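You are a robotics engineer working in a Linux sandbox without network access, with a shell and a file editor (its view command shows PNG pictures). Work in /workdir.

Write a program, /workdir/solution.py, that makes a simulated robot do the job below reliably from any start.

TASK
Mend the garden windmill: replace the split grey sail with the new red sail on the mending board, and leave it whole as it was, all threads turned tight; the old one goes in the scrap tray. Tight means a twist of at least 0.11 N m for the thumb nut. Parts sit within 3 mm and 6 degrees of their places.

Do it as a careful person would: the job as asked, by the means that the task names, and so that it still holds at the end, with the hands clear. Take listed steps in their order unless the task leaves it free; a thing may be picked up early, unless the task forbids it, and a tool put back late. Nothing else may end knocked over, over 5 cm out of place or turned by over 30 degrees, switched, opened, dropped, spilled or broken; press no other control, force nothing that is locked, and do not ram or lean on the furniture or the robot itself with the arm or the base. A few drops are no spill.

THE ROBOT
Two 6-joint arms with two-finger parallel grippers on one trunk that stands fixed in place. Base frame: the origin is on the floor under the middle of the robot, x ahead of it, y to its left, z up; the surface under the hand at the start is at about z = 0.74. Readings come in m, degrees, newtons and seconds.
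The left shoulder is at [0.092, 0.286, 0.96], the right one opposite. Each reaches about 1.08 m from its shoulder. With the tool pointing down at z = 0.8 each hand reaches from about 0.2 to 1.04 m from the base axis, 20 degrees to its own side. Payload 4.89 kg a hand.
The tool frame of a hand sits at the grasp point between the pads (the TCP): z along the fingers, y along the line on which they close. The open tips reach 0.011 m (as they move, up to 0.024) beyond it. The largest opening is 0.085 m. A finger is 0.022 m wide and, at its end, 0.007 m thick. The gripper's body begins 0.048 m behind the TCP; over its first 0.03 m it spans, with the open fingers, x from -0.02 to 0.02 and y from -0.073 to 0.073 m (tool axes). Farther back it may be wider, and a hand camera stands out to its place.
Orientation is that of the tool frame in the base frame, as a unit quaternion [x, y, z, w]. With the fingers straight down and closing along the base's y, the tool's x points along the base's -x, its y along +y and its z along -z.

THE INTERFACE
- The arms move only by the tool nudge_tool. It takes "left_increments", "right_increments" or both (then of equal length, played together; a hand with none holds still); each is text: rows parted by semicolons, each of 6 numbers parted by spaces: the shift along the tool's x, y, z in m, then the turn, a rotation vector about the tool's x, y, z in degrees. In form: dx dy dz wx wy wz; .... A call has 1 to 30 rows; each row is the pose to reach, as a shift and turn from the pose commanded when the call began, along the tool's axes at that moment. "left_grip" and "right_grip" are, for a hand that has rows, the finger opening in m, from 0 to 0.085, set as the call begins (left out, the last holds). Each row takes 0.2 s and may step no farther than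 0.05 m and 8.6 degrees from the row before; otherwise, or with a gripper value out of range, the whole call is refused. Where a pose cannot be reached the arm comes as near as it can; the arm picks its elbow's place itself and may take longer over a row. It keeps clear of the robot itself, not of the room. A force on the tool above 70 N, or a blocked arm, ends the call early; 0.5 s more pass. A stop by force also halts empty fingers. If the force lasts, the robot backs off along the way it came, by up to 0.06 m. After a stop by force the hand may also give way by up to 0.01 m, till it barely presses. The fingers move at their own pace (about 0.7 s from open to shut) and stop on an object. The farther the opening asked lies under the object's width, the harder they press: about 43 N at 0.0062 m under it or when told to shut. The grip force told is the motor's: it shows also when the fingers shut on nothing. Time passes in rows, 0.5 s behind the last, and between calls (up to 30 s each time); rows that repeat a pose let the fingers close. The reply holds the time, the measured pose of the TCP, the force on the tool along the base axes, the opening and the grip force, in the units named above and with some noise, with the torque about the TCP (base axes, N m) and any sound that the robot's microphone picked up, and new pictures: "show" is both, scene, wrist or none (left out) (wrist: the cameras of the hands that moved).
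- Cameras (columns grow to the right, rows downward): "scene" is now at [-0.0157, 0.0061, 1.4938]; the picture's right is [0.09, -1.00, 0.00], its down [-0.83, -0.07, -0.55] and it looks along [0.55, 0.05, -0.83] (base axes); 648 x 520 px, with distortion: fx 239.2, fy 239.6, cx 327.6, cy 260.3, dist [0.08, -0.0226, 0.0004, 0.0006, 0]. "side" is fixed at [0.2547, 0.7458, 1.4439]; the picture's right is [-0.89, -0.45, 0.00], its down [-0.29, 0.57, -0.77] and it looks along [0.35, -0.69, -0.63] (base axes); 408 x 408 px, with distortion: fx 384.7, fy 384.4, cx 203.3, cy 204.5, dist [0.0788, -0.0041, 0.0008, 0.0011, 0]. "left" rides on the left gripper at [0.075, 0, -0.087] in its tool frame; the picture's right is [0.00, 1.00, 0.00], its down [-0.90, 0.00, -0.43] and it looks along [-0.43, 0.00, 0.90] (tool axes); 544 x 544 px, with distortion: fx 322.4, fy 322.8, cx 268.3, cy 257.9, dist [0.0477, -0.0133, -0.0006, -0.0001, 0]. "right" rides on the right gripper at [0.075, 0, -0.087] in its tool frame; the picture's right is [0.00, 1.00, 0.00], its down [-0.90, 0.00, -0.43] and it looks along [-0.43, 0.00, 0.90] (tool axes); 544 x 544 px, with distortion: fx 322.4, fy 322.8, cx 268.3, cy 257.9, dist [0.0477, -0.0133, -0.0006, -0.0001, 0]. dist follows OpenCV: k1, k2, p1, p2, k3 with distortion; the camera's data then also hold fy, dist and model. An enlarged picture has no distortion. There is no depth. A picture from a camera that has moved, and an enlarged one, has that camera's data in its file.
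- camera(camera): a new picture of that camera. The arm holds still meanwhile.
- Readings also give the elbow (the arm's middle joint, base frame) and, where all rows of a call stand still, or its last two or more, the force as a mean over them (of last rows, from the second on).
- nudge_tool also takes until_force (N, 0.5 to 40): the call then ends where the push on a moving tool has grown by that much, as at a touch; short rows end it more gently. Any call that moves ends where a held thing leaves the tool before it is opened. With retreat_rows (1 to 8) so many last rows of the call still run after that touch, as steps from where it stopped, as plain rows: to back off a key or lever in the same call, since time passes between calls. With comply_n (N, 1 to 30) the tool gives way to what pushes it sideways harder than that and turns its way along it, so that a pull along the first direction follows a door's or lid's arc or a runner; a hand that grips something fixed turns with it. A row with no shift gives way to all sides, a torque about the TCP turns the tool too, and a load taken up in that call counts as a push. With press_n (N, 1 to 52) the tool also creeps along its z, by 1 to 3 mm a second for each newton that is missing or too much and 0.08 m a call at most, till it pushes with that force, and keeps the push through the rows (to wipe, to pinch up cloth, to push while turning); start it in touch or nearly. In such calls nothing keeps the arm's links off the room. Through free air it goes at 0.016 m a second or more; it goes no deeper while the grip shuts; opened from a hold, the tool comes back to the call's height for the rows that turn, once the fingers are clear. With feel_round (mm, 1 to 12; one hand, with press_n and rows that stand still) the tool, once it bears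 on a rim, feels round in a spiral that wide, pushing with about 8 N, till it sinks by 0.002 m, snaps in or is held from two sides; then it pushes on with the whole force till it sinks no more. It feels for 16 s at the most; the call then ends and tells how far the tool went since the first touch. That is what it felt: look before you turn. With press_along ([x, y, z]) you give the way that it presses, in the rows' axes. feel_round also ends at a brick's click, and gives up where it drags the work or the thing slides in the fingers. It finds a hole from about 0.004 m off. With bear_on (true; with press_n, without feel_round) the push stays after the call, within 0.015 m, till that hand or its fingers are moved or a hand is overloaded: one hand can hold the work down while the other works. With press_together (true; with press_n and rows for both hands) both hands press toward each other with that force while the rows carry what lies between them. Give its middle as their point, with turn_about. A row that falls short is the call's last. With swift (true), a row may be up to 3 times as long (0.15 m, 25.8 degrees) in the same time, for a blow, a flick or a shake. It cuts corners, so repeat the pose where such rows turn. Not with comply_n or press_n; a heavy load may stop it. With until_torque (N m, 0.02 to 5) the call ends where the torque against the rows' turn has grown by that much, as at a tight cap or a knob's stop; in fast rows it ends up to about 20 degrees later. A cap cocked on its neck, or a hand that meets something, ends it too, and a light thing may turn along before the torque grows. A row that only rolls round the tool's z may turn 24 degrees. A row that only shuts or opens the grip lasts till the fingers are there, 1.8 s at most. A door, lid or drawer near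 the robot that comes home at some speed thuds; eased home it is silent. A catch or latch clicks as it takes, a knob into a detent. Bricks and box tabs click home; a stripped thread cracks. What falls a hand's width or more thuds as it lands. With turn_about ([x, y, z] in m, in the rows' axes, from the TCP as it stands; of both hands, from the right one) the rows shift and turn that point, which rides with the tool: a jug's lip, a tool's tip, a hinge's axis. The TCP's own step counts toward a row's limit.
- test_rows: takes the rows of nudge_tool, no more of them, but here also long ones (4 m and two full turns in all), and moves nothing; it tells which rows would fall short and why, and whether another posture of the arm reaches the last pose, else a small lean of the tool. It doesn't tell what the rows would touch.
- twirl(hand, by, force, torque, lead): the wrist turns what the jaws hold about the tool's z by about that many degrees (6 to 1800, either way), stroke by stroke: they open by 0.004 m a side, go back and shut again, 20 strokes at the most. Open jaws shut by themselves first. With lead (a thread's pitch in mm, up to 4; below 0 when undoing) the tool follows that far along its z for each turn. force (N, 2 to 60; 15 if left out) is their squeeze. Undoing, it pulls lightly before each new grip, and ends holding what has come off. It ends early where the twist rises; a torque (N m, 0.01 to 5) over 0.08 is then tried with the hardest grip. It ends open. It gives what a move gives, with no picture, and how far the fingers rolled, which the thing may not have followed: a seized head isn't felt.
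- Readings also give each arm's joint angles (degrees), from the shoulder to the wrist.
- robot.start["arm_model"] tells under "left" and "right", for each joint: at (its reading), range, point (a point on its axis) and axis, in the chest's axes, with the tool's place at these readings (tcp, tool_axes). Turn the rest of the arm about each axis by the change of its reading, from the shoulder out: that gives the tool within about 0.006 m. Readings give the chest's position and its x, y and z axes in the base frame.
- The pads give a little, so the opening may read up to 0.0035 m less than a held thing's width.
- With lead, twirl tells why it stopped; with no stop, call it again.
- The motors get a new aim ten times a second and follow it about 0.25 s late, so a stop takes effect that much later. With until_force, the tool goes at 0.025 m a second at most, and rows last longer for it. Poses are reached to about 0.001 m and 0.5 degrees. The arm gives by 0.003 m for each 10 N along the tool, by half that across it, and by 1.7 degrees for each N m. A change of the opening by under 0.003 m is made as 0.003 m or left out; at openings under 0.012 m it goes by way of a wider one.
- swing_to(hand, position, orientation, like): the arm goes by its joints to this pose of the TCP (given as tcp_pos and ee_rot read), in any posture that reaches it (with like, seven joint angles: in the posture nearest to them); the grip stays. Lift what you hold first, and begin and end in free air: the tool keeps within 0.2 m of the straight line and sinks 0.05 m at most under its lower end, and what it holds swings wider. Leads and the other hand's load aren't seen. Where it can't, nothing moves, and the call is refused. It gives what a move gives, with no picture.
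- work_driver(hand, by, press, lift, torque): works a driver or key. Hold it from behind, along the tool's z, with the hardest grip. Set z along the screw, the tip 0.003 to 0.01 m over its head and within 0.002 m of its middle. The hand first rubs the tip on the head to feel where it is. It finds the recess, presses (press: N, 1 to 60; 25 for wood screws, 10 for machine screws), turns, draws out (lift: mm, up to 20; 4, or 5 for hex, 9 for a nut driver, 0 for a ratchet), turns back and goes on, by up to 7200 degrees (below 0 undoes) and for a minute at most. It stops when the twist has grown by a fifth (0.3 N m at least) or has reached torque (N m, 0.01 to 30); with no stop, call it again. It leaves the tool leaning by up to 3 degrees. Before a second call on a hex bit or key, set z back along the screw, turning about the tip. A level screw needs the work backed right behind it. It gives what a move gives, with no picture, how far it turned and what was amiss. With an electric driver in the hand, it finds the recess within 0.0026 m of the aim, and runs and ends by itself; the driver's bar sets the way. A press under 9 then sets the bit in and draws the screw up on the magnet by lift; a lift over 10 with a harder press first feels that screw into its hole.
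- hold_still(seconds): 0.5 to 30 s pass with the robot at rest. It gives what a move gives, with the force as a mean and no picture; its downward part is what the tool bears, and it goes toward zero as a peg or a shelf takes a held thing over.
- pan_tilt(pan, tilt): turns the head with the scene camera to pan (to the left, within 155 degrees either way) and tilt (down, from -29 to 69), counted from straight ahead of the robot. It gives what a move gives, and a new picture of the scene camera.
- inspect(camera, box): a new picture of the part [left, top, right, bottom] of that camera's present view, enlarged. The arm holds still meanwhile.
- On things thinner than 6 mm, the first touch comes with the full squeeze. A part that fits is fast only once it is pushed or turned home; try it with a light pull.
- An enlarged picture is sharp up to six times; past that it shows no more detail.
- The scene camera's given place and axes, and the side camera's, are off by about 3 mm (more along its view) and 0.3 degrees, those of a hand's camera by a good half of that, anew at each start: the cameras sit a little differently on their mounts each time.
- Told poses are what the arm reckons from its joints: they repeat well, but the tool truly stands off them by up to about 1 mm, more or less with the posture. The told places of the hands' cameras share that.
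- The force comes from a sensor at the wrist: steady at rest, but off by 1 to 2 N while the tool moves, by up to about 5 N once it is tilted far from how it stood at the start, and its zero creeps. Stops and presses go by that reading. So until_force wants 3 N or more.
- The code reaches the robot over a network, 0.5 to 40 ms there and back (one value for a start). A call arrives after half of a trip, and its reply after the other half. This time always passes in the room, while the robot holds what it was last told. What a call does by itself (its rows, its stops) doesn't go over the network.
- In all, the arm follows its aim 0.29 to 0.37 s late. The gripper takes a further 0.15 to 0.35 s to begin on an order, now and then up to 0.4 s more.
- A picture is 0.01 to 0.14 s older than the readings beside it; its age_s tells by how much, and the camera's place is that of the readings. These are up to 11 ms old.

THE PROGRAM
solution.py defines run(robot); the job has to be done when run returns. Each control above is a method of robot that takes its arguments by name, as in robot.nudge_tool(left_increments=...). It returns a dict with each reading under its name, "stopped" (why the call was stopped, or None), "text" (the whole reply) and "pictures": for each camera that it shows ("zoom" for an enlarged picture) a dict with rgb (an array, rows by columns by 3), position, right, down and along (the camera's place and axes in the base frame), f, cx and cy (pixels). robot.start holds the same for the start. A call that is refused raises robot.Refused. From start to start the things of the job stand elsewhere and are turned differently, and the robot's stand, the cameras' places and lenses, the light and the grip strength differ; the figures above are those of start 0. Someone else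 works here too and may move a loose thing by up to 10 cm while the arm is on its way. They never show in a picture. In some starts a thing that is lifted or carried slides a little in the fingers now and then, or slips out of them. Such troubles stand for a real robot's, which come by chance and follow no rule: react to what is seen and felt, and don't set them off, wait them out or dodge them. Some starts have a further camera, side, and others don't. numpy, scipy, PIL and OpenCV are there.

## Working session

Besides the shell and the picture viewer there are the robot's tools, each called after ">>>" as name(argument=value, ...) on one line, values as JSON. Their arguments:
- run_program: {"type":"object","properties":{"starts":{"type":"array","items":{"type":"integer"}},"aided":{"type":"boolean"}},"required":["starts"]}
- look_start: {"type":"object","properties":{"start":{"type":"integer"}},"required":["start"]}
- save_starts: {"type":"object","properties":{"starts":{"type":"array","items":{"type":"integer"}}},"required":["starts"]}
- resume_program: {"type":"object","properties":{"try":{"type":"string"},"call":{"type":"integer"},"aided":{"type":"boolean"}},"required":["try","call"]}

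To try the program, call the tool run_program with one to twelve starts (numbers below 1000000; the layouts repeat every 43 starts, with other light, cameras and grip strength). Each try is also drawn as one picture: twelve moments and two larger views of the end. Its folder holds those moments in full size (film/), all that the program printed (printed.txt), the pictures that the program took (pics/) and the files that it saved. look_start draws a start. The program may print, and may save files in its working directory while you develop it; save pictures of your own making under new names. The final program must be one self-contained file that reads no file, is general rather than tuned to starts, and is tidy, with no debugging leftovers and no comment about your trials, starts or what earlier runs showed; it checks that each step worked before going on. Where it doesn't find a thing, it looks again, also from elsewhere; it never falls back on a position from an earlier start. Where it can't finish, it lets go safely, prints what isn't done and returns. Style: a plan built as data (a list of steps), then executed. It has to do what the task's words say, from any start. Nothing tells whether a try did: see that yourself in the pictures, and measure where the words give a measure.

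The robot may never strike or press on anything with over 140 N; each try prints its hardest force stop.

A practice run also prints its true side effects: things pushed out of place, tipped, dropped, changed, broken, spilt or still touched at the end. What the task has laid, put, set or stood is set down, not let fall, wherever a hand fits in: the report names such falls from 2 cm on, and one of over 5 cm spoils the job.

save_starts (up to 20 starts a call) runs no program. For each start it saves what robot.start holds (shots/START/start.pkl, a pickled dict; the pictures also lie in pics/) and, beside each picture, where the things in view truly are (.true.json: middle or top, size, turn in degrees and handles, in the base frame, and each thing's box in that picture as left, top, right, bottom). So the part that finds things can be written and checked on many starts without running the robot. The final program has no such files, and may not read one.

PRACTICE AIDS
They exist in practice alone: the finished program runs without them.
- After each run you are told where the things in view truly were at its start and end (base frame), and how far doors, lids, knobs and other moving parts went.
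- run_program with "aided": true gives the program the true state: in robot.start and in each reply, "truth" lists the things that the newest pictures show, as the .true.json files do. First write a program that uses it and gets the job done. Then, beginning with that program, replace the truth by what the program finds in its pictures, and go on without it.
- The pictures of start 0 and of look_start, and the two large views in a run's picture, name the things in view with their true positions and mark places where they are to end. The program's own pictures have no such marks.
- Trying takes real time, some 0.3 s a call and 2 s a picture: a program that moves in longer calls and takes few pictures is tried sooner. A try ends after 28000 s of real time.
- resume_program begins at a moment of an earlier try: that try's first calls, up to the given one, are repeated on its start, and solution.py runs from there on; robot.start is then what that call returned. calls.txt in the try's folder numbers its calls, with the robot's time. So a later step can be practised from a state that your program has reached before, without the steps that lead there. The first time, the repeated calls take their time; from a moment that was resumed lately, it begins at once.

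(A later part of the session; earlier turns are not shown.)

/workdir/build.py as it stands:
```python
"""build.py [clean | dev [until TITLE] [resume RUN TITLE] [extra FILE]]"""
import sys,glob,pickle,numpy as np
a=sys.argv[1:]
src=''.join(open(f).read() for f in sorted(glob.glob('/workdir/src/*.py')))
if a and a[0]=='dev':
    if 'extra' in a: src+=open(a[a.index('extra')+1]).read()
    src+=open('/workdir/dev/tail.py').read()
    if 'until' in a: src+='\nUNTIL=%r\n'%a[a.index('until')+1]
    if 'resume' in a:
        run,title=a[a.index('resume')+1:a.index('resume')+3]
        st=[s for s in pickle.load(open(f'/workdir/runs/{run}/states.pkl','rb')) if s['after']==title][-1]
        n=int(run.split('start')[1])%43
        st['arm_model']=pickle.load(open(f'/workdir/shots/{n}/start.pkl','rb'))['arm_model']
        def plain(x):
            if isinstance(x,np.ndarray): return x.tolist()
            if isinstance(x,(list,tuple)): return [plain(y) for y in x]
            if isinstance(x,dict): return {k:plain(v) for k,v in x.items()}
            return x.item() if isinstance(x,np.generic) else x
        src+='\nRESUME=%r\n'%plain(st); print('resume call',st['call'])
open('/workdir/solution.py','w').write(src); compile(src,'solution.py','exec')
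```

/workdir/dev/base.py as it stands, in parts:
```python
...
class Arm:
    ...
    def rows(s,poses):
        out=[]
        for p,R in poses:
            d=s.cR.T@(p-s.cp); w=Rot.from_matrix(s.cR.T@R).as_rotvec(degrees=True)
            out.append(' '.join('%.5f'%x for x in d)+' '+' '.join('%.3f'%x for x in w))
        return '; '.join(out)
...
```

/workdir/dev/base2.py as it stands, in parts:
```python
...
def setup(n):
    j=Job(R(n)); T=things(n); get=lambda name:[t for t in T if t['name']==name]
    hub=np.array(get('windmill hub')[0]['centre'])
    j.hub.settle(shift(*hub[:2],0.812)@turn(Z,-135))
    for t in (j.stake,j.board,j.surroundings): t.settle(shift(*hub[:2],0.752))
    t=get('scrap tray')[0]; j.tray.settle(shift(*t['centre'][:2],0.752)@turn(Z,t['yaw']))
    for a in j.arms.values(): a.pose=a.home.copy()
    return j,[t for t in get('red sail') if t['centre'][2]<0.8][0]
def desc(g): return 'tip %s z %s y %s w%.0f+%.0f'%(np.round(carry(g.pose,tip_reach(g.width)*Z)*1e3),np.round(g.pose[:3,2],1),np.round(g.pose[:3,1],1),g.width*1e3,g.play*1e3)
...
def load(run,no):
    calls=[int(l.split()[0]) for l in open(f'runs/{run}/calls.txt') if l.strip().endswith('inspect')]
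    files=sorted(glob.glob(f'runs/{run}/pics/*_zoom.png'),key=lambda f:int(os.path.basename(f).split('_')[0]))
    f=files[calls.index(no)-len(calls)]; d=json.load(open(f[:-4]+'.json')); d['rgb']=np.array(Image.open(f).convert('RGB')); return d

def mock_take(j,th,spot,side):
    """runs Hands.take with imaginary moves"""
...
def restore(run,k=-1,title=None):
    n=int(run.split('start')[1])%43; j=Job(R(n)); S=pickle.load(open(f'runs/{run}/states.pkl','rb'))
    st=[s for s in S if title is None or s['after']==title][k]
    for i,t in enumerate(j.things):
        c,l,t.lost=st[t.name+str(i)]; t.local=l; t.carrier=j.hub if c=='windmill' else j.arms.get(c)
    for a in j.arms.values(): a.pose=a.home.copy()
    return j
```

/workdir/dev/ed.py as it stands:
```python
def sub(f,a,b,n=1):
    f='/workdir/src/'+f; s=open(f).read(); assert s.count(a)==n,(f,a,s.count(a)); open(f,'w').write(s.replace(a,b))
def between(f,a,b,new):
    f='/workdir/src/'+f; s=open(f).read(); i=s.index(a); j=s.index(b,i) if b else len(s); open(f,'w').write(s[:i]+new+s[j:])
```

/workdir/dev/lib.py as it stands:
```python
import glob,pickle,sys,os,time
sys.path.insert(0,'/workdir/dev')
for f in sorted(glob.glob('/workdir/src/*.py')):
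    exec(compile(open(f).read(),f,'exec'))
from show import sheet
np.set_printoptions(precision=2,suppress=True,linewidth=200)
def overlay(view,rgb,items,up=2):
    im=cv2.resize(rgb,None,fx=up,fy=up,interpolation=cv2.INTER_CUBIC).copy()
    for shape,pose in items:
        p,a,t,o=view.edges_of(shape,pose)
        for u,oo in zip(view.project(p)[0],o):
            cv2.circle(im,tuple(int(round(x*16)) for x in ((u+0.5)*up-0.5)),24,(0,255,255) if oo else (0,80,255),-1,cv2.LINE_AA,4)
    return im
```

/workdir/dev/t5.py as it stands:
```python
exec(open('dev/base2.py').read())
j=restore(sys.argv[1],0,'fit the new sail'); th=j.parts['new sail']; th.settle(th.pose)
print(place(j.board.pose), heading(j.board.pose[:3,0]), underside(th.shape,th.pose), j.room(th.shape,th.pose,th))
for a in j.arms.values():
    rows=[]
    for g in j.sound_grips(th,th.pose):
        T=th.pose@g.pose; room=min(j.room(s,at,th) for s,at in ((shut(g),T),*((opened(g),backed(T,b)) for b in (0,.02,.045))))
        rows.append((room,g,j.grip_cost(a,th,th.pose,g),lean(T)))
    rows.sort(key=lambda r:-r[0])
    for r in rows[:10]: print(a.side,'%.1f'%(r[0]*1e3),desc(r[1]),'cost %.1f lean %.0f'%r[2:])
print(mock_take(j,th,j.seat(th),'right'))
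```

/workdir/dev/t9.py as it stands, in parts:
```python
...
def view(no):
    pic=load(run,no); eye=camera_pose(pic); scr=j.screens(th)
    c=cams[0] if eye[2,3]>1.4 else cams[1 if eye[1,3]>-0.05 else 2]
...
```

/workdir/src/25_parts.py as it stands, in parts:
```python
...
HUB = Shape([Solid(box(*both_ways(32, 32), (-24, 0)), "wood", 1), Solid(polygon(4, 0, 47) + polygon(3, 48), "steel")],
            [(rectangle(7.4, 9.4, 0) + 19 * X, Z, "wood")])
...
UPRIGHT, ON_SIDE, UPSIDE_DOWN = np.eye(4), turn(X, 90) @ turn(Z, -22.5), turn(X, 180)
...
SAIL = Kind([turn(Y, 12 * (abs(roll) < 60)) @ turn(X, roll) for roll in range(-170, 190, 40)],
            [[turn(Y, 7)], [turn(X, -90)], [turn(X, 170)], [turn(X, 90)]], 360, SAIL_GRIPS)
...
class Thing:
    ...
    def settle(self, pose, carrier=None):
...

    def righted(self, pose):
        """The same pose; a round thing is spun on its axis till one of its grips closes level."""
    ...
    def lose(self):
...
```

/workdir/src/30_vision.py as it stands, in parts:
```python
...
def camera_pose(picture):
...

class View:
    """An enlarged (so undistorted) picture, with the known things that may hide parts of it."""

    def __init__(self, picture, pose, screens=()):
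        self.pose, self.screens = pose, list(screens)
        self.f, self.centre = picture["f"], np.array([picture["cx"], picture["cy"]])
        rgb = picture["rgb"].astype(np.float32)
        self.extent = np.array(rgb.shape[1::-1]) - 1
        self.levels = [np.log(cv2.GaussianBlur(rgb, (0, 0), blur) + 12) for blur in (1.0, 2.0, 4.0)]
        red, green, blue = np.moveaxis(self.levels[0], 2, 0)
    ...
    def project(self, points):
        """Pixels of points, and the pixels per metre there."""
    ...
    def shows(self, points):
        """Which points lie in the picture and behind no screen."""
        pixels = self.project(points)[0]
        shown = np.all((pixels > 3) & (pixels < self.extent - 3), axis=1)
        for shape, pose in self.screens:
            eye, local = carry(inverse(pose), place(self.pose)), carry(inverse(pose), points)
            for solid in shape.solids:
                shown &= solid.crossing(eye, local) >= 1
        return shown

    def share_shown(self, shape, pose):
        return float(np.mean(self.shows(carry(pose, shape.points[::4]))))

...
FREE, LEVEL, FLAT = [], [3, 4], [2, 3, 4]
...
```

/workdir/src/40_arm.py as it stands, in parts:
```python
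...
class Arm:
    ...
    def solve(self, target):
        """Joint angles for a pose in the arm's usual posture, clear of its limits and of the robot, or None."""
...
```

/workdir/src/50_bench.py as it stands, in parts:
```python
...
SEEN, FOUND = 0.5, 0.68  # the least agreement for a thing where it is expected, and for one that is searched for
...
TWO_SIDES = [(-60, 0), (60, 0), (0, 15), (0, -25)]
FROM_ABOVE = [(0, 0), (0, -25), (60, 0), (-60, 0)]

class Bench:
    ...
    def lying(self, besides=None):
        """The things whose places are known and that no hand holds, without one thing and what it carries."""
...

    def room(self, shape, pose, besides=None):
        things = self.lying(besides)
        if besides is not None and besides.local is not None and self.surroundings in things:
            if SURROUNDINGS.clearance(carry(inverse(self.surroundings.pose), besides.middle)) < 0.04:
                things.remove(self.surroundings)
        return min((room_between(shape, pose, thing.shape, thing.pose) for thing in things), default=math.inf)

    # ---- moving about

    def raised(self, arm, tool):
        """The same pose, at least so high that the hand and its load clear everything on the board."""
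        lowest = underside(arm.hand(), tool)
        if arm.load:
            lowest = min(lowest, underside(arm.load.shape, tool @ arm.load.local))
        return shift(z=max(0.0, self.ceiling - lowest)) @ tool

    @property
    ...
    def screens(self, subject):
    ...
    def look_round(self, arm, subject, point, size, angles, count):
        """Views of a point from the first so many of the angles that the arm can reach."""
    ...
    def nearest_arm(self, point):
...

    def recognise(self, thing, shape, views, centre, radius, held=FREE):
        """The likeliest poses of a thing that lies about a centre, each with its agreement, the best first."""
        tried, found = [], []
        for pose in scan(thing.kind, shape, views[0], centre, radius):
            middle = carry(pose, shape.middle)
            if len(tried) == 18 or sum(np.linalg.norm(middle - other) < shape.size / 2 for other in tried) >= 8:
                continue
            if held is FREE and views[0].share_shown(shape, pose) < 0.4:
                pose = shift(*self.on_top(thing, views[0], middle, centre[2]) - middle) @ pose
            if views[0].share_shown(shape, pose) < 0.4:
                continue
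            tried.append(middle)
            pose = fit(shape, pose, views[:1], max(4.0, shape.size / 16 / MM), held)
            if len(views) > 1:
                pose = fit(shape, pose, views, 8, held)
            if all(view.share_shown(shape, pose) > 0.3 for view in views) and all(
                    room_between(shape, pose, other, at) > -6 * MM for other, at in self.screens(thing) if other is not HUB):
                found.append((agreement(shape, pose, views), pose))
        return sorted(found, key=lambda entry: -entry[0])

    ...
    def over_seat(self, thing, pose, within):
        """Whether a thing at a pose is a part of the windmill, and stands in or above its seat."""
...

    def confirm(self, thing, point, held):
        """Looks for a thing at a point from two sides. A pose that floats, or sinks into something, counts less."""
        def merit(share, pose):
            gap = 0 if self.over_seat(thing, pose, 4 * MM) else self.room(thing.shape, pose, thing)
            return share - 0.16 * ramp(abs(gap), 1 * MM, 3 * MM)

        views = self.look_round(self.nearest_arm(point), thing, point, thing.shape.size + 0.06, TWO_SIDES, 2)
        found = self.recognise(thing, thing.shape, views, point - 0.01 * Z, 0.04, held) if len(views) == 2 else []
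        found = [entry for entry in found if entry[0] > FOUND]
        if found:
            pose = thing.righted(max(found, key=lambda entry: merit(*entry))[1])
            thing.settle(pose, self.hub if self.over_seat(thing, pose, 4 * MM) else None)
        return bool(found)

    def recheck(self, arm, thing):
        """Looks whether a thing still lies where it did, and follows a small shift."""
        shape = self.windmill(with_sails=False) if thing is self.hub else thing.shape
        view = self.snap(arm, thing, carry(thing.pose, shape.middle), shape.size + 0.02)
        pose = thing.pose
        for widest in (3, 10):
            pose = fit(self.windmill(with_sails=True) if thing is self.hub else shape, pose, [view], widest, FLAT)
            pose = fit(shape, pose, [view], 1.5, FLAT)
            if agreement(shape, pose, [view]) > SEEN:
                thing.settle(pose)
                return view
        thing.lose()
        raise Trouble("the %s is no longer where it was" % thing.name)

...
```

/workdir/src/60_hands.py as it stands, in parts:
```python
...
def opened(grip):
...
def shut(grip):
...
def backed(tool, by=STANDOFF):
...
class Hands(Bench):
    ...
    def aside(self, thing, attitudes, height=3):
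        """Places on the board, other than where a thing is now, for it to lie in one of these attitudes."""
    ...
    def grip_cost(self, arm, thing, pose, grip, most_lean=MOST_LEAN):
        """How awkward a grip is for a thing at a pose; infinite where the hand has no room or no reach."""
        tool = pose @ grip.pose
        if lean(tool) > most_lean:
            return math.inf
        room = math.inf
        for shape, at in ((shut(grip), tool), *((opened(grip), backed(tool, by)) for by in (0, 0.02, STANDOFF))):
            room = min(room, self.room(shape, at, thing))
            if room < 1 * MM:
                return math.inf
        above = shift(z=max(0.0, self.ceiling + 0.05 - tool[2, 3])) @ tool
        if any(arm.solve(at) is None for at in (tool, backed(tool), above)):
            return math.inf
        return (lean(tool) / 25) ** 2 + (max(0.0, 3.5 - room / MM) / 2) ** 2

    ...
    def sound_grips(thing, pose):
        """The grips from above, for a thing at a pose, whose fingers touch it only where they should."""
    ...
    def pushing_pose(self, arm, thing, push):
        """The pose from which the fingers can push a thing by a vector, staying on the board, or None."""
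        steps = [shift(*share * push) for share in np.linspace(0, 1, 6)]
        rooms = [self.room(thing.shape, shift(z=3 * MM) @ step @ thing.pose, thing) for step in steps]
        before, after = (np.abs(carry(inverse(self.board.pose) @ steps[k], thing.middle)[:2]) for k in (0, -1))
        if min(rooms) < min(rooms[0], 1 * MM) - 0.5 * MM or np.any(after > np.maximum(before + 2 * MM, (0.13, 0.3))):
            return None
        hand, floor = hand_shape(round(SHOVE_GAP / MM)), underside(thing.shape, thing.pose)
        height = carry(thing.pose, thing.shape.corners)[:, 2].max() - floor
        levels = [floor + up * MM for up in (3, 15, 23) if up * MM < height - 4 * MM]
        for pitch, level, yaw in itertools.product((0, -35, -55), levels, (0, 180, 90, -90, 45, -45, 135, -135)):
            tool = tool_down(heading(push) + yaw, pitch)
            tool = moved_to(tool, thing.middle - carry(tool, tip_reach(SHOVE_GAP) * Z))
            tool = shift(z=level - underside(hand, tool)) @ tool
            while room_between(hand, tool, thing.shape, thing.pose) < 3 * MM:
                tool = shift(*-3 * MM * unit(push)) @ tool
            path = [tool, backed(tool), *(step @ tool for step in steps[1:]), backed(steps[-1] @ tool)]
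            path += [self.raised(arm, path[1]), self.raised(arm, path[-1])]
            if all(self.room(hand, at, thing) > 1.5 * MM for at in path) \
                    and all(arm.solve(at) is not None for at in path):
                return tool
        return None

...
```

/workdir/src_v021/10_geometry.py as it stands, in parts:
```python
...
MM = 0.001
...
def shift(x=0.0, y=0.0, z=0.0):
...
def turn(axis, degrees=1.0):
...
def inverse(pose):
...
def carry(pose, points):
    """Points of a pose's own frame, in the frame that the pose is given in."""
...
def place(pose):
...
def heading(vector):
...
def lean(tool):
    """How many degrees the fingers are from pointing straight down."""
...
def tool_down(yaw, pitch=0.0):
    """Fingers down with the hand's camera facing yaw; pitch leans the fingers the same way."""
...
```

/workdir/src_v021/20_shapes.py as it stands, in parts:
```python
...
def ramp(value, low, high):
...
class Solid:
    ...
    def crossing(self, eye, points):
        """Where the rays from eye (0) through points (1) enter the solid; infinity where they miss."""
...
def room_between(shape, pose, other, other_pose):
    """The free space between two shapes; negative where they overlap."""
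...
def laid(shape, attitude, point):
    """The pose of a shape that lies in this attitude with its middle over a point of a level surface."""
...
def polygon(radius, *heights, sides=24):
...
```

```bash
cd /workdir && cat > /tmp/p3.py <<'EOF'
exec(open('/workdir/dev/ed.py').read())
sub('30_vision.py','''class View:
''','''def in_sight(eye, points, screens):
    """Which points lie behind none of the screens, which are shapes with their poses."""
    free = np.ones(len(points), bool)
    for shape, pose in screens:
        start, ends = carry(inverse(pose), eye), carry(inverse(pose), points)
        for solid in shape.solids:
            free &= solid.crossing(start, ends) >= 1
    return free


class View:
''')
between('30_vision.py','''        shown = np.all((pixels > 3)''','''    def share_shown''','''        inside = np.all((pixels > 3) & (pixels < self.extent - 3), axis=1)
        return inside & in_sight(place(self.pose), points, self.screens)

''')
sub('50_bench.py','''FROM_ABOVE =''','''SLANTED = [(yaw, -20) for yaw in (30, -30, 90, -90, 150, -150)]
FROM_ABOVE =''')
between('50_bench.py','''    def confirm(self''','''    def recheck(self''','''    def confirm(self, thing, point, held):
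        """Looks for a thing at a point from two open sides. A pose that floats, or sinks into something, counts less."""
        arm = self.nearest_arm(point)
        probes = point + np.array(polygon(0.3 * thing.shape.size, 0, sides=8))

        def openness(angles):
            eye = tool_down(heading(point - arm.pivots[0]) + angles[0], angles[1]) @ arm.mount
            return min(0.7, np.mean(in_sight(point - 0.2 * eye[:3, 2], probes, self.screens(thing))))

        def merit(share, pose):
            loose = held is FREE and not self.over_seat(thing, pose, 4 * MM)
            return share - 0.12 * loose * ramp(abs(self.room(thing.shape, pose, thing)), 1 * MM, 3 * MM)

        ways = sorted(TWO_SIDES + SLANTED, key=openness, reverse=True)
        views = self.look_round(arm, thing, point, thing.shape.size + 0.06, ways, 2)
        found = self.recognise(thing, thing.shape, views, point - 0.01 * Z, 0.04, held) if len(views) == 2 else []
        found = [(merit(share, pose), pose) for share, pose in found if share > FOUND]
        share, pose = max(found, key=lambda entry: entry[0], default=(0, None))
        if share > FOUND:
            thing.settle(thing.righted(pose), self.hub if self.over_seat(thing, pose, 4 * MM) else None)
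        return share > FOUND

''')
sub('50_bench.py','''        """Looks whether a thing still lies where it did, and follows a small shift."""''','''        """Looks whether a thing still lies where it did, unless it is hidden from here, and follows a small shift."""''')
sub('50_bench.py','''        pose = thing.pose
        for widest in (3, 10):''','''        pose = thing.pose
        if view.share_shown(shape, pose) < 0.25:
            return view
        for widest in (3, 10):''')
sub('50_bench.py','''    # ---- moving about
''','''    def covered(self, shape, pose, besides):
        """Whether a shape would strike one of the windmill's sails on its way straight up."""
        return any(room_between(shape, shift(z=up * MM) @ pose, sail.shape, sail.pose) < 0
                   for sail in self.lying(besides) if sail.kind is SAIL and sail.carrier for up in (12, 30, 48))

    # ---- moving about
''')
sub('60_hands.py','''        if any(arm.solve(at) is None for at in (tool, backed(tool), above)):
''','''        rising = (thing.shape, pose), (shut(grip), tool), (opened(grip), backed(tool))
        if any(arm.solve(at) is None for at in (tool, backed(tool), above)) \\
                or any(self.covered(shape, at, thing) for shape, at in rising):
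''')
sub('60_hands.py','''                    and all(arm.solve(at) is not None for at in path):''','''                    and all(arm.solve(at) is not None for at in path) \\
                    and not any(self.covered(hand, backed(at @ tool), thing) for at in (steps[0], steps[-1])):''')
EOF
python3 /tmp/p3.py; python3 build.py; (seq 0 42 | xargs -P 2 -n 22 python3 dev/t_all2.py | sort -n > /tmp/plan_after.txt); diff <(sed 's/([0-9]*s)//' /tmp/plan_before.txt) <(sed 's/([0-9]*s)//' /tmp/plan_after.txt) | cut -c1-260; grep -o "([0-9]*s)" /tmp/plan_after.txt | tr -d '\n'
```

```text
(1s)(0s)(0s)(1s)(2s)(1s)(1s)(4s)(1s)(1s)(1s)(0s)(1s)(3s)(1s)(1s)(1s)(1s)(1s)(0s)(1s)(1s)(1s)(2s)(1s)(1s)(0s)(1s)(0s)(1s)(1s)(1s)(1s)(2s)(1s)(1s)(2s)(3s)(0s)(4s)(1s)(23s)(4s)
```

```bash
cd /workdir && cat > dev/t11.py <<'EOF'
exec(open('dev/base2.py').read())
rng=np.random.default_rng(int(sys.argv[1]))
for k in range(int(sys.argv[2])):
    n=rng.integers(43); j,_=setup(n); name=['nut','bead','disc'][k%3]; th=j.parts[name]; th.lose()
    while True:
        xy=rng.uniform((-.11,-.11),(.11,.11)); P=laid(th.shape,turn(Z,rng.uniform(0,360)),place(j.board.pose)+np.r_[xy,0])
        th.local=P
        if j.room(th.shape,shift(z=.003)@P,th)>0.002 and j.covered(th.shape,P,th): break
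    th.settle(th.righted(P))
    print(name,n,(xy*1e3).astype(int),mock_take(j,th,j.aside(th,[UPRIGHT]),'left'),flush=True)
EOF
python3 dev/t11.py 1 9 > /tmp/a.txt & python3 dev/t11.py 2 9 > /tmp/b.txt; wait; cat /tmp/a.txt /tmp/b.txt | cut -c1-220
```

```text
nut 20 [ 63 -43] FAIL (32s)
bead 22 [-52  55] FAIL (33s)
disc 21 [105 101] SHOVE l lean 0 from [ 80. 146.]; by [ 20. -35.   0.]; l tip [0. 0. 3.] w54+12 lean 0 (20s)
nut 20 [40 63] FAIL (30s)
bead 23 [79 82] SHOVE l lean 35 from [ 46. 123.]; by [40.  0.  0.]; l tip [-0. -1.  9.] w22+12 lean 15 (21s)
disc 34 [-62  30] FAIL (30s)
nut 42 [ 59 -63] FAIL (35s)
bead 41 [-56 -53] FAIL (33s)
disc 38 [64 57] FAIL (26s)
nut 36 [-44  69] FAIL (30s)
bead 11 [-68 -33] FAIL (36s)
disc 29 [-87 -65] SHOVE r lean 55 from [ -74. -139.]; by [-35.  20.   0.]; SHOVE r lean 0 from [-118.  -96.]; by [ 0. 40.  0.]; l tip [0. 0. 2.] w54+12 lean 0 (45s)
nut 38 [-62 -87] SHOVE r lean 55 from [-122. -119.]; by [ 35. -20.   0.]; l tip [ 0. -0.  4.] w30+12 lean 0 (26s)
bead 22 [-72 -70] FAIL (34s)
disc 30 [ -85 -105] SHOVE r lean 35 from [ -37. -145.]; by [-40.   0.   0.]; l tip [-0.  0.  3.] w54+12 lean 0 (23s)
nut 16 [93 62] FAIL (30s)
bead 4 [-85 -97] SHOVE r lean 35 from [ -53. -137.]; by [-40.   0.   0.]; l tip [-0. -0.  3.] w22+12 lean 0 (21s)
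disc 15 [-77 -63] SHOVE r lean 55 from [ -73. -153.]; by [-20.  35.   0.]; SHOVE l lean 55 from [-121. -103.]; by [-20.  35.   0.]; l tip [ 0. -0.  3.] w54+12 lean 0 (36s)
```

```bash
cd /workdir && cat > dev/t12.py <<'EOF'
exec(open('dev/base2.py').read())
rng=np.random.default_rng(int(sys.argv[1]))
for k in range(int(sys.argv[2])):
    n=rng.integers(43); j,_=setup(n); name=['nut','bead','disc'][k%3]; th=j.parts[name]; th.lose()
    while True:
        xy=rng.uniform((-.11,-.11),(.11,.11)); P=laid(th.shape,turn(Z,rng.uniform(0,360)),place(j.board.pose)+np.r_[xy,0])
        th.local=P
        if j.room(th.shape,shift(z=.003)@P,th)>0.002 and j.covered(th.shape,P,th): break
    th.settle(th.righted(P)); cov=j.covered; j.covered=lambda *a:False; a=j.arms['left']; out=[]
    for g in j.sound_grips(th,th.pose):
        if j.grip_cost(a,th,th.pose,g)<math.inf:
            T=th.pose@g.pose
            out.append((round(lean(T)),[int(by*1e3) for by in (0,0.045,0.07,0.1) if not cov(th.shape,backed(T,by)@inverse(g.pose),th) and not cov(opened(g),backed(T,by),th)][:1]))
    print(name,n,(xy*1e3).astype(int),len(out),sorted(out,key=lambda e:(e[1] or [999],e[0]))[:2],flush=True)
EOF
python3 dev/t12.py 1 9 > /tmp/a.txt & python3 dev/t12.py 2 9 > /tmp/b.txt; wait; cat /tmp/a.txt /tmp/b.txt | cut -c1-220
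```

```text
nut 20 [ 63 -43] 0 []
bead 22 [-52  55] 0 []
disc 21 [105 101] 40 [(15, [45]), (15, [45])]
nut 20 [40 63] 0 []
bead 23 [79 82] 0 []
disc 34 [-62  30] 0 []
nut 42 [ 59 -63] 0 []
bead 41 [-56 -53] 0 []
disc 38 [64 57] 0 []
nut 36 [-44  69] 4 [(60, [100]), (60, [100])]
bead 11 [-68 -33] 0 []
disc 29 [-87 -65] 8 [(30, [70]), (30, [70])]
nut 38 [-62 -87] 20 [(30, [45]), (30, [45])]
bead 22 [-72 -70] 0 []
disc 30 [ -85 -105] 36 [(30, [45]), (30, [45])]
nut 16 [93 62] 0 []
bead 4 [-85 -97] 16 [(30, [45]), (30, [45])]
disc 15 [-77 -63] 2 [(30, [70]), (30, [70])]
```

```bash
cd /workdir && python3 dev/t9.py 021_start105 "start the thumb nut on its thread" 0 nut "246,248" 706 193 760 && python3 build.py dev extra dev/x_drop.py
```

```text
246,248 1.4s ['0.88 [-0.3  0.3 -3.1] up1.0 room -3.7', '0.88 [-0.3  0.3 -3.1] up1.0 room -3.7', '0.88 [-0.3  0.3 -3.1] up1.0 room -3.7', '0.83 [-0.3  0.3  1.1] up-1.0 room 0.6', '0.83 [-0.3  0.3  1.1] up-1.0 room 0.6']
```

>>> run_program(starts=[92,95], aided=true)

```text
start 92: the program ran to its end; ended at 720 s after 345 calls; force stops 0; side effects: none; picture: runs/023_start92/film.png
truly, at the start (base frame, m): windmill hub middle [0.61, 0.17, 0.8], turned -45.0 degrees; white sail middle [0.66, 0.119, 0.81], turned -45.0 degrees; red sail middle [0.66, 0.22, 0.81], turned 45.0 degrees; white sail middle [0.56, 0.22, 0.81], turned 135.0 degrees; red sail middle [0.484, -0.065, 0.762], turned -39.0 degrees; yellow face disc middle [0.61, 0.17, 0.831], turned -90.0 degrees; green spacer bead middle [0.61, 0.17, 0.844], turned -90.0 degrees; thumb nut middle [0.61, 0.17, 0.86], turned -90.0 degrees; split grey sail middle [0.56, 0.119, 0.81], turned -135.0 degrees; scrap tray inside top [0.649, -0.01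, 0.756], turned -72.0 degrees; windmill stake middle [0.61, 0.315, 0.806], turned -90.0 degrees; scrap tray middle [0.649, -0.01, 0.766], turned -72.0 degrees; mending board middle [0.62, 0.17, 0.758], turned -90.0 degrees; windmill leaflet middle [0.952, 0.271, 0.873], turned -79.0 degrees
truly, at the end (base frame, m): windmill hub middle [0.61, 0.172, 0.8], turned -45.0 degrees; white sail middle [0.66, 0.121, 0.811], turned -45.0 degrees; red sail middle [0.661, 0.222, 0.81], turned 45.0 degrees; white sail middle [0.56, 0.223, 0.81], turned 135.0 degrees; red sail middle [0.559, 0.122, 0.81], turned -135.0 degrees; yellow face disc middle [0.609, 0.172, 0.831], turned -124.0 degrees; green spacer bead middle [0.61, 0.171, 0.844], turned 12.0 degrees; thumb nut middle [0.609, 0.172, 0.86], turned -173.0 degrees; split grey sail middle [0.65, -0.011, 0.765], turned -72.0 degrees; scrap tray inside top [0.649, -0.01, 0.756], turned -72.0 degrees; purple t-shirt middle [0.565, -0.376, 0.766], its own corners (two of the hem, then the upper outer ends) [[0.477, -0.329, 0.742], [0.593, -0.447, 0.742], [0.612, -0.425, 0.756], [0.543, -0.302, 0.741]], the middle of its top edge [0.672, -0.441, 0.748], 20% lying open; yellow duster middle [0.553, -0.665, 0.757], its own corners [[0.57, -0.667, 0.741], [0.531, -0.768, 0.747], [0.574, -0.717, 0.782], [0.593, -0.559, 0.741]], 29% lying open; windmill stake middle [0.61, 0.317, 0.806], turned -90.0 degrees
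drop green bead
set the green bead aside: the green bead has left the fingers
drop yellow disc
set the yellow disc aside: the yellow disc has left the fingers
The windmill is mended.

start 95: the program ran to its end; ended at 742 s after 271 calls; force stops 0; side effects: none; picture: runs/023_start95/film.png
truly, at the start (base frame, m): windmill hub middle [0.61, 0.12, 0.8], turned -45.0 degrees; white sail middle [0.66, 0.069, 0.81], turned -45.0 degrees; red sail middle [0.66, 0.17, 0.81], turned 45.0 degrees; white sail middle [0.56, 0.17, 0.81], turned 135.0 degrees; red sail middle [0.46, -0.157, 0.755], turned 60.0 degrees; yellow face disc middle [0.61, 0.12, 0.831], turned -90.0 degrees; green spacer bead middle [0.61, 0.12, 0.844], turned -90.0 degrees; thumb nut middle [0.61, 0.12, 0.86], turned -90.0 degrees; split grey sail middle [0.56, 0.069, 0.81], turned -135.0 degrees; scrap tray inside top [0.649, -0.085, 0.756], turned 125.0 degrees; scrap tray middle [0.649, -0.085, 0.766], turned 125.0 degrees; windmill stake middle [0.61, 0.265, 0.806], turned -90.0 degrees; purple t-shirt middle [0.565, -0.426, 0.766], its own corners (two of the hem, then the upper outer ends) [[0.477, -0.379, 0.742], [0.593, -0.497, 0.742], [0.612, -0.475, 0.756], [0.543, -0.352, 0.741]], the middle of its top edge [0.672, -0.491, 0.748], 20% lying open; mending board middle [0.62, 0.12, 0.758], turned -90.0 degrees; windmill leaflet middle [0.947, 0.178, 0.873], turned -88.0 degrees
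truly, at the end (base frame, m): windmill hub middle [0.61, 0.12, 0.8], turned -45.0 degrees; white sail middle [0.66, 0.07, 0.811], turned -45.0 degrees; red sail middle [0.661, 0.17, 0.81], turned 45.0 degrees; white sail middle [0.56, 0.171, 0.81], turned 135.0 degrees; red sail middle [0.559, 0.07, 0.81], turned -135.0 degrees; yellow face disc middle [0.604, 0.043, 0.758], turned 93.0 degrees; green spacer bead middle [0.525, 0.299, 0.759], turned -135.0 degrees; thumb nut middle [0.7, 0.289, 0.76], turned 45.0 degrees; split grey sail middle [0.65, -0.087, 0.765], turned -55.0 degrees; scrap tray inside top [0.649, -0.085, 0.756], turned 125.0 degrees; purple t-shirt middle [0.565, -0.426, 0.766], its own corners (two of the hem, then the upper outer ends) [[0.477, -0.379, 0.742], [0.593, -0.497, 0.742], [0.612, -0.475, 0.756], [0.543, -0.352, 0.741]], the middle of its top edge [0.672, -0.491, 0.748], 20% lying open; yellow duster middle [0.553, -0.715, 0.757], its own corners [[0.57, -0.717, 0.741], [0.531, -0.818, 0.747], [0.574, -0.767, 0.782], [0.593, -0.609, 0.741]], 29% lying open
fit the new sail: no hand can take hold of the new red sail
drop yellow disc
put the yellow disc back: the yellow disc has left the fingers
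put the yellow disc back: no hand can take hold of the yellow disc
put the yellow disc back: no hand can take hold of the yellow disc
put the yellow disc back: no hand can take hold of the yellow disc
put the yellow disc back: no hand can take hold of the yellow disc
Not done: put the yellow disc back; put the green bead back; start the thumb nut on its thread; turn the thumb nut tight; see that the windmill is whole; see that the split sail lies in the tray; clear the hands
```

```bash
cd /workdir && grep -n "STEP\|TROUBLE\|FORCED\|SET new red\|SET yellow disc <- confirm" runs/023_start95/log.txt | cut -c1-190 | sed -n 8,32p; python3 dev/t5.py 023_start95 2>&1 | cut -c1-200
```

```text
167:STEP put the split sail in the scrap tray call 110 clock 229.5 real 228
228:STEP fit the new sail call 137 clock 276.2 real 274
259:    SET new red sail <- confirm [661.26 170.12 809.64] [44.7  3.5 -0.1] err [0.26 0.12 0.64] d  
260:    SET new red sail <- lose [661.26 170.12 809.64] [44.7  3.5 -0.1] err [0.26 0.12 0.64] d [0. 0. 0.] 
261:TROUBLE Trouble('no hand can take hold of the new red sail') 
266:STEP fit the new sail call 147 clock 331.0 real 342
337:    SET new red sail <- confirm [ 460.94 -157.21  754.7 ] [ 59.9   5.5 -27.2] err [ 0.94 -0.21 -0.3 ] d [-189.34 -335.62  -53.06] 
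341:    SET new red sail <- recheck [ 461.21 -157.14  754.7 ] [ 59.7   5.5 -27.2] err [ 1.21 -0.14 -0.3 ] d [0.12 0.16 0.  ] 
342:    SET new red sail <- lose [ 461.21 -157.14  754.7 ] [ 59.7   5.5 -27.2] err [ 1.21 -0.14 -0.3 ] d [0. 0. 0.] 
346:    SET new red sail <- seize [ 461.16 -157.53  754.81] [ 59.8   5.5 -27.2] err [ 2.16 -1.53 -0.19] d [ 0.02 -0.43  0.06] inhand [-30.     0.    25.39] [   0.   -0. -180.]
350:    SET new red sail <- see_held [ 460.47 -156.07  794.86] [ 59.8   5.5 -27.5] err [ 1.47 -0.07 -0.14] d [-0.94  0.89  0.21] inhand [-29.72  -1.01  24.61] [ -0.1  -0.5 180. ]
356:    SET new red sail <- see_held [556.24  69.9  841.36] [-135.4   -0.1    0.1] err [ 0.24 -0.1   0.36] d [-3.3 -0.4 -0.2] inhand [-27.09   1.02  24.8 ] [ -0.1  -0.4 180. ]
359:    SET new red sail <- release [560.54  69.6  812.16] [-135.4   -0.1    0.1] err [ 0.54 -0.4   0.16] d [0. 0. 0.] 
365:    SET new red sail <- measure [560.01  69.18 810.8 ] [-135.3    2.5    0.4] err [ 1.01 -0.82  0.8 ] d [-0.65 -0.36  0.92] 
366:    SET new red sail <- mount [559.66  70.44 810.11] [-136.2    2.5    0. ] err [0.66 0.44 0.11] d [ 0.2   0.7  -0.66] 
367:STEP put the yellow disc back call 178 clock 406.4 real 414
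387:FORCED DROP yellow disc [613.9 114.9 904.3]
389:TROUBLE Trouble('the yellow disc has left the fingers') 
394:STEP put the yellow disc back call 196 clock 437.2 real 439
546:    SET yellow disc <- confirm [604.41  42.47 758.21] [-12.8   0.2   0.5] err [ 0.41 -0.53  0.21] d [  -9.92  -72.26 -128.71] 
548:TROUBLE Trouble('no hand can take hold of the yellow disc') 
553:STEP put the yellow disc back call 219 clock 524.2 real 534
685:    SET yellow disc <- confirm [604.52  42.57 758.33] [-21.9   0.1   0.3] err [ 0.52 -0.43  0.33] d [0.12 0.09 0.12] 
687:TROUBLE Trouble('no hand can take hold of the yellow disc') 
692:STEP put the yellow disc back call 236 clock 594.0 real 616
[0.61 0.12 0.75] 0.19971772099674054 0.7942188278846828 -0.011598336654369476
left 0.9 tip [37.  0.  4.] z [ 0.  0. -1.] y [0. 1. 0.] w18+12 cost inf lean 3
left 0.9 tip [37.  0.  4.] z [ 0.  0. -1.] y [ 0. -1. -0.] w18+12 cost inf lean 3
left 0.9 tip [37.  0.  4.] z [ 0.  0. -1.] y [0. 1. 0.] w18+6 cost inf lean 3
left 0.9 tip [37.  0.  4.] z [ 0.  0. -1.] y [ 0. -1. -0.] w18+6 cost inf lean 3
left 0.9 tip [38.  0.  4.] z [ 0.3  0.  -1. ] y [0. 1. 0.] w18+12 cost inf lean 12
left 0.9 tip [38.  0.  4.] z [ 0.3  0.  -1. ] y [ 0. -1. -0.] w18+12 cost inf lean 12
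left 0.9 tip [38.  0.  4.] z [ 0.3  0.  -1. ] y [0. 1. 0.] w18+6 cost inf lean 12
left 0.9 tip [38.  0.  4.] z [ 0.3  0.  -1. ] y [ 0. -1. -0.] w18+6 cost inf lean 12
left 0.9 tip [37.  0.  1.] z [ 0.  0. -1.] y [0. 1. 0.] w18+12 cost inf lean 3
left 0.9 tip [37.  0.  1.] z [ 0.  0. -1.] y [ 0. -1. -0.] w18+12 cost inf lean 3
right 0.9 tip [37.  0.  4.] z [ 0.  0. -1.] y [0. 1. 0.] w18+12 cost inf lean 3
right 0.9 tip [37.  0.  4.] z [ 0.  0. -1.] y [ 0. -1. -0.] w18+12 cost inf lean 3
right 0.9 tip [37.  0.  4.] z [ 0.  0. -1.] y [0. 1. 0.] w18+6 cost inf lean 3
right 0.9 tip [37.  0.  4.] z [ 0.  0. -1.] y [ 0. -1. -0.] w18+6 cost inf lean 3
right 0.9 tip [38.  0.  4.] z [ 0.3  0.  -1. ] y [0. 1. 0.] w18+12 cost inf lean 12
right 0.9 tip [38.  0.  4.] z [ 0.3  0.  -1. ] y [ 0. -1. -0.] w18+12 cost inf lean 12
right 0.9 tip [38.  0.  4.] z [ 0.3  0.  -1. ] y [0. 1. 0.] w18+6 cost inf lean 12
right 0.9 tip [38.  0.  4.] z [ 0.3  0.  -1. ] y [ 0. -1. -0.] w18+6 cost inf lean 12
right 0.9 tip [37.  0.  1.] z [ 0.  0. -1.] y [0. 1. 0.] w18+12 cost inf lean 3
right 0.9 tip [37.  0.  1.] z [ 0.  0. -1.] y [ 0. -1. -0.] w18+12 cost inf lean 3
FAIL (33s)
```

```bash
cd /workdir && cat > /tmp/p4.py <<'EOF'
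exec(open('/workdir/dev/ed.py').read())
between('50_bench.py','''            if all(view.share_shown(shape, pose) > 0.3''','''                found.append((agreement''','''            if all(self.plausible(thing, shape, pose, view) for view in views):
''')
sub('50_bench.py','''    def recognise(self''','''    def plausible(self, thing, shape, pose, view):
        """Whether a view can show a thing at a pose: in the open, inside nothing, and not mistaken for its like."""
        def ends(sail):
            return view.project(carry(sail, np.array([(0, 0, 6), (110, 0, 6)]) * MM))[0] / view.project(place(pose))[1]

        return (view.share_shown(shape, pose) > 0.3
                and all(room_between(shape, pose, *screen) > -6 * MM for screen in self.screens(thing) if screen[0] is not HUB)
                and all(np.abs(ends(pose) - ends(other.pose)).max() > 15 * MM
                        for other in self.lying(thing) if other.kind is thing.kind is SAIL))

    def recognise(self''')
EOF
python3 /tmp/p4.py; cat > dev/t13.py <<'EOF'
exec(open('dev/base2.py').read())
j=restore(sys.argv[1],int(sys.argv[3]),sys.argv[2]); th=j.parts[sys.argv[4]]; th.settle(th.pose)
print(carry(inverse(j.board.pose),th.middle)*1e3, 'covered',j.covered(th.shape,th.pose,th))
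a=j.arms['left']; rows=[]
for g in j.sound_grips(th,th.pose):
    T=th.pose@g.pose; room=min(j.room(s,at,th) for s,at in ((shut(g),T),*((opened(g),backed(T,b)) for b in (0,.02,.045))))
    rows.append((room,g,j.grip_cost(a,th,th.pose,g),lean(T),j.covered(shut(g),T,th),j.covered(opened(g),backed(T),th)))
rows.sort(key=lambda r:-r[0])
for r in rows[:8]: print('%.1f'%(r[0]*1e3),desc(r[1]),'cost %.1f lean %.0f %s %s'%r[2:])
for yaw in range(0,360,30):
    for L in (0.04,0.08):
        p=L*carry(turn(Z,yaw),X); T=j.pushing_pose(a,th,p)
        if T is not None: print('push',yaw,L,lean(T),min(j.grip_cost(a,th,shift(*p)@th.pose,g) for g in itertools.islice(j.sound_grips(th,th.pose),60)))
EOF
python3 dev/t13.py 023_start95 "put the yellow disc back" 1 disc; grep -n "recognise" runs/023_start95/log.txt | awk '{print $4,$5}' | uniq -c | head -12
```

```text
[ -7.27 -76.9    6.56] covered False
-2.8 tip [ 1. -1.  9.] z [-0.2  0.5 -0.9] y [0.9 0.4 0. ] w54+6 cost inf lean 31 False False
-2.8 tip [ 1. -1.  9.] z [-0.2  0.5 -0.9] y [-0.9 -0.4 -0. ] w54+6 cost inf lean 31 False False
-3.6 tip [ 1. -1.  9.] z [-0.2  0.5 -0.9] y [0.9 0.4 0. ] w54+12 cost inf lean 31 False False
-3.6 tip [ 1. -1.  9.] z [-0.2  0.5 -0.9] y [-0.9 -0.4 -0. ] w54+12 cost inf lean 31 False False
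-4.1 tip [ 1. -2.  8.] z [-0.3  0.7 -0.7] y [ 0.9  0.4 -0. ] w54+12 cost inf lean 46 False False
-4.1 tip [ 1. -2.  8.] z [-0.3  0.7 -0.7] y [ 0.9  0.4 -0. ] w54+6 cost inf lean 46 False False
-5.2 tip [-0. -2.  8.] z [ 0.1  0.7 -0.7] y [ 1.  -0.1  0. ] w54+6 cost inf lean 45 True False
-5.3 tip [-0.  0.  5.] z [-0.2  0.5 -0.9] y [0.9 0.4 0. ] w54+6 cost inf lean 31 True False
     18 [3] <-
     18 [112] <-
      8 [114, 116]
     18 [139] <-
      9 [141, 143]
     17 [149] <-
      6 [151, 153]
     18 [149] <-
     15 [154] <-
      8 [157, 159]
     18 [198, 200]
     18 [202] <-
```

```bash
cd /workdir && python3 dev/t9.py 023_start95 "put the split sail in the scrap tray" 0 "new sail" "141,143" 661 170 810 661 170 800 2>&1 | tail -3; python3 - <<'EOF'
exec(open('/workdir/dev/base2.py').read())
run='023_start95'; j=restore(run,0,"put the split sail in the scrap tray"); th=j.parts['new sail']
cams=pickle.load(open(f'runs/{run}/states.pkl','rb'))[-1]['cams']; mount=j.arms['left'].mount
def view(no,c):
    pic=load(run,no); eye=camera_pose(pic); return View(pic,shift(*c[1])@eye@shift(*c[0]),j.screens(th))
v=view(139,cams[0]); t=time.time(); F=j.recognise(th,th.shape,[v],place(j.board.pose),0.46); print(time.time()-t,[(round(s,2),(carry(p,th.shape.middle)*1e3).round()) for s,p in F[:6]])
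F=j.recognise(th,th.shape,[view(141,cams[1]),view(143,cams[1])],np.array([.661,.17,.81]),0.04); print([(round(s,2),(carry(p,th.shape.middle)*1e3).round()) for s,p in F[:6]])
EOF
```

```text
141,143 1.7s []
7.9588658809661865 [(0.84, array([ 488., -161.,  728.])), (0.84, array([ 476., -157.,  738.])), (0.84, array([ 476., -157.,  738.])), (0.84, array([ 476., -157.,  738.])), (0.84, array([ 476., -156.,  738.])), (0.75, array([ 456., -153.,  767.]))]
[]
```

```bash
cd /workdir && python3 build.py dev extra dev/x_drop.py
```

```text
(no output)
```

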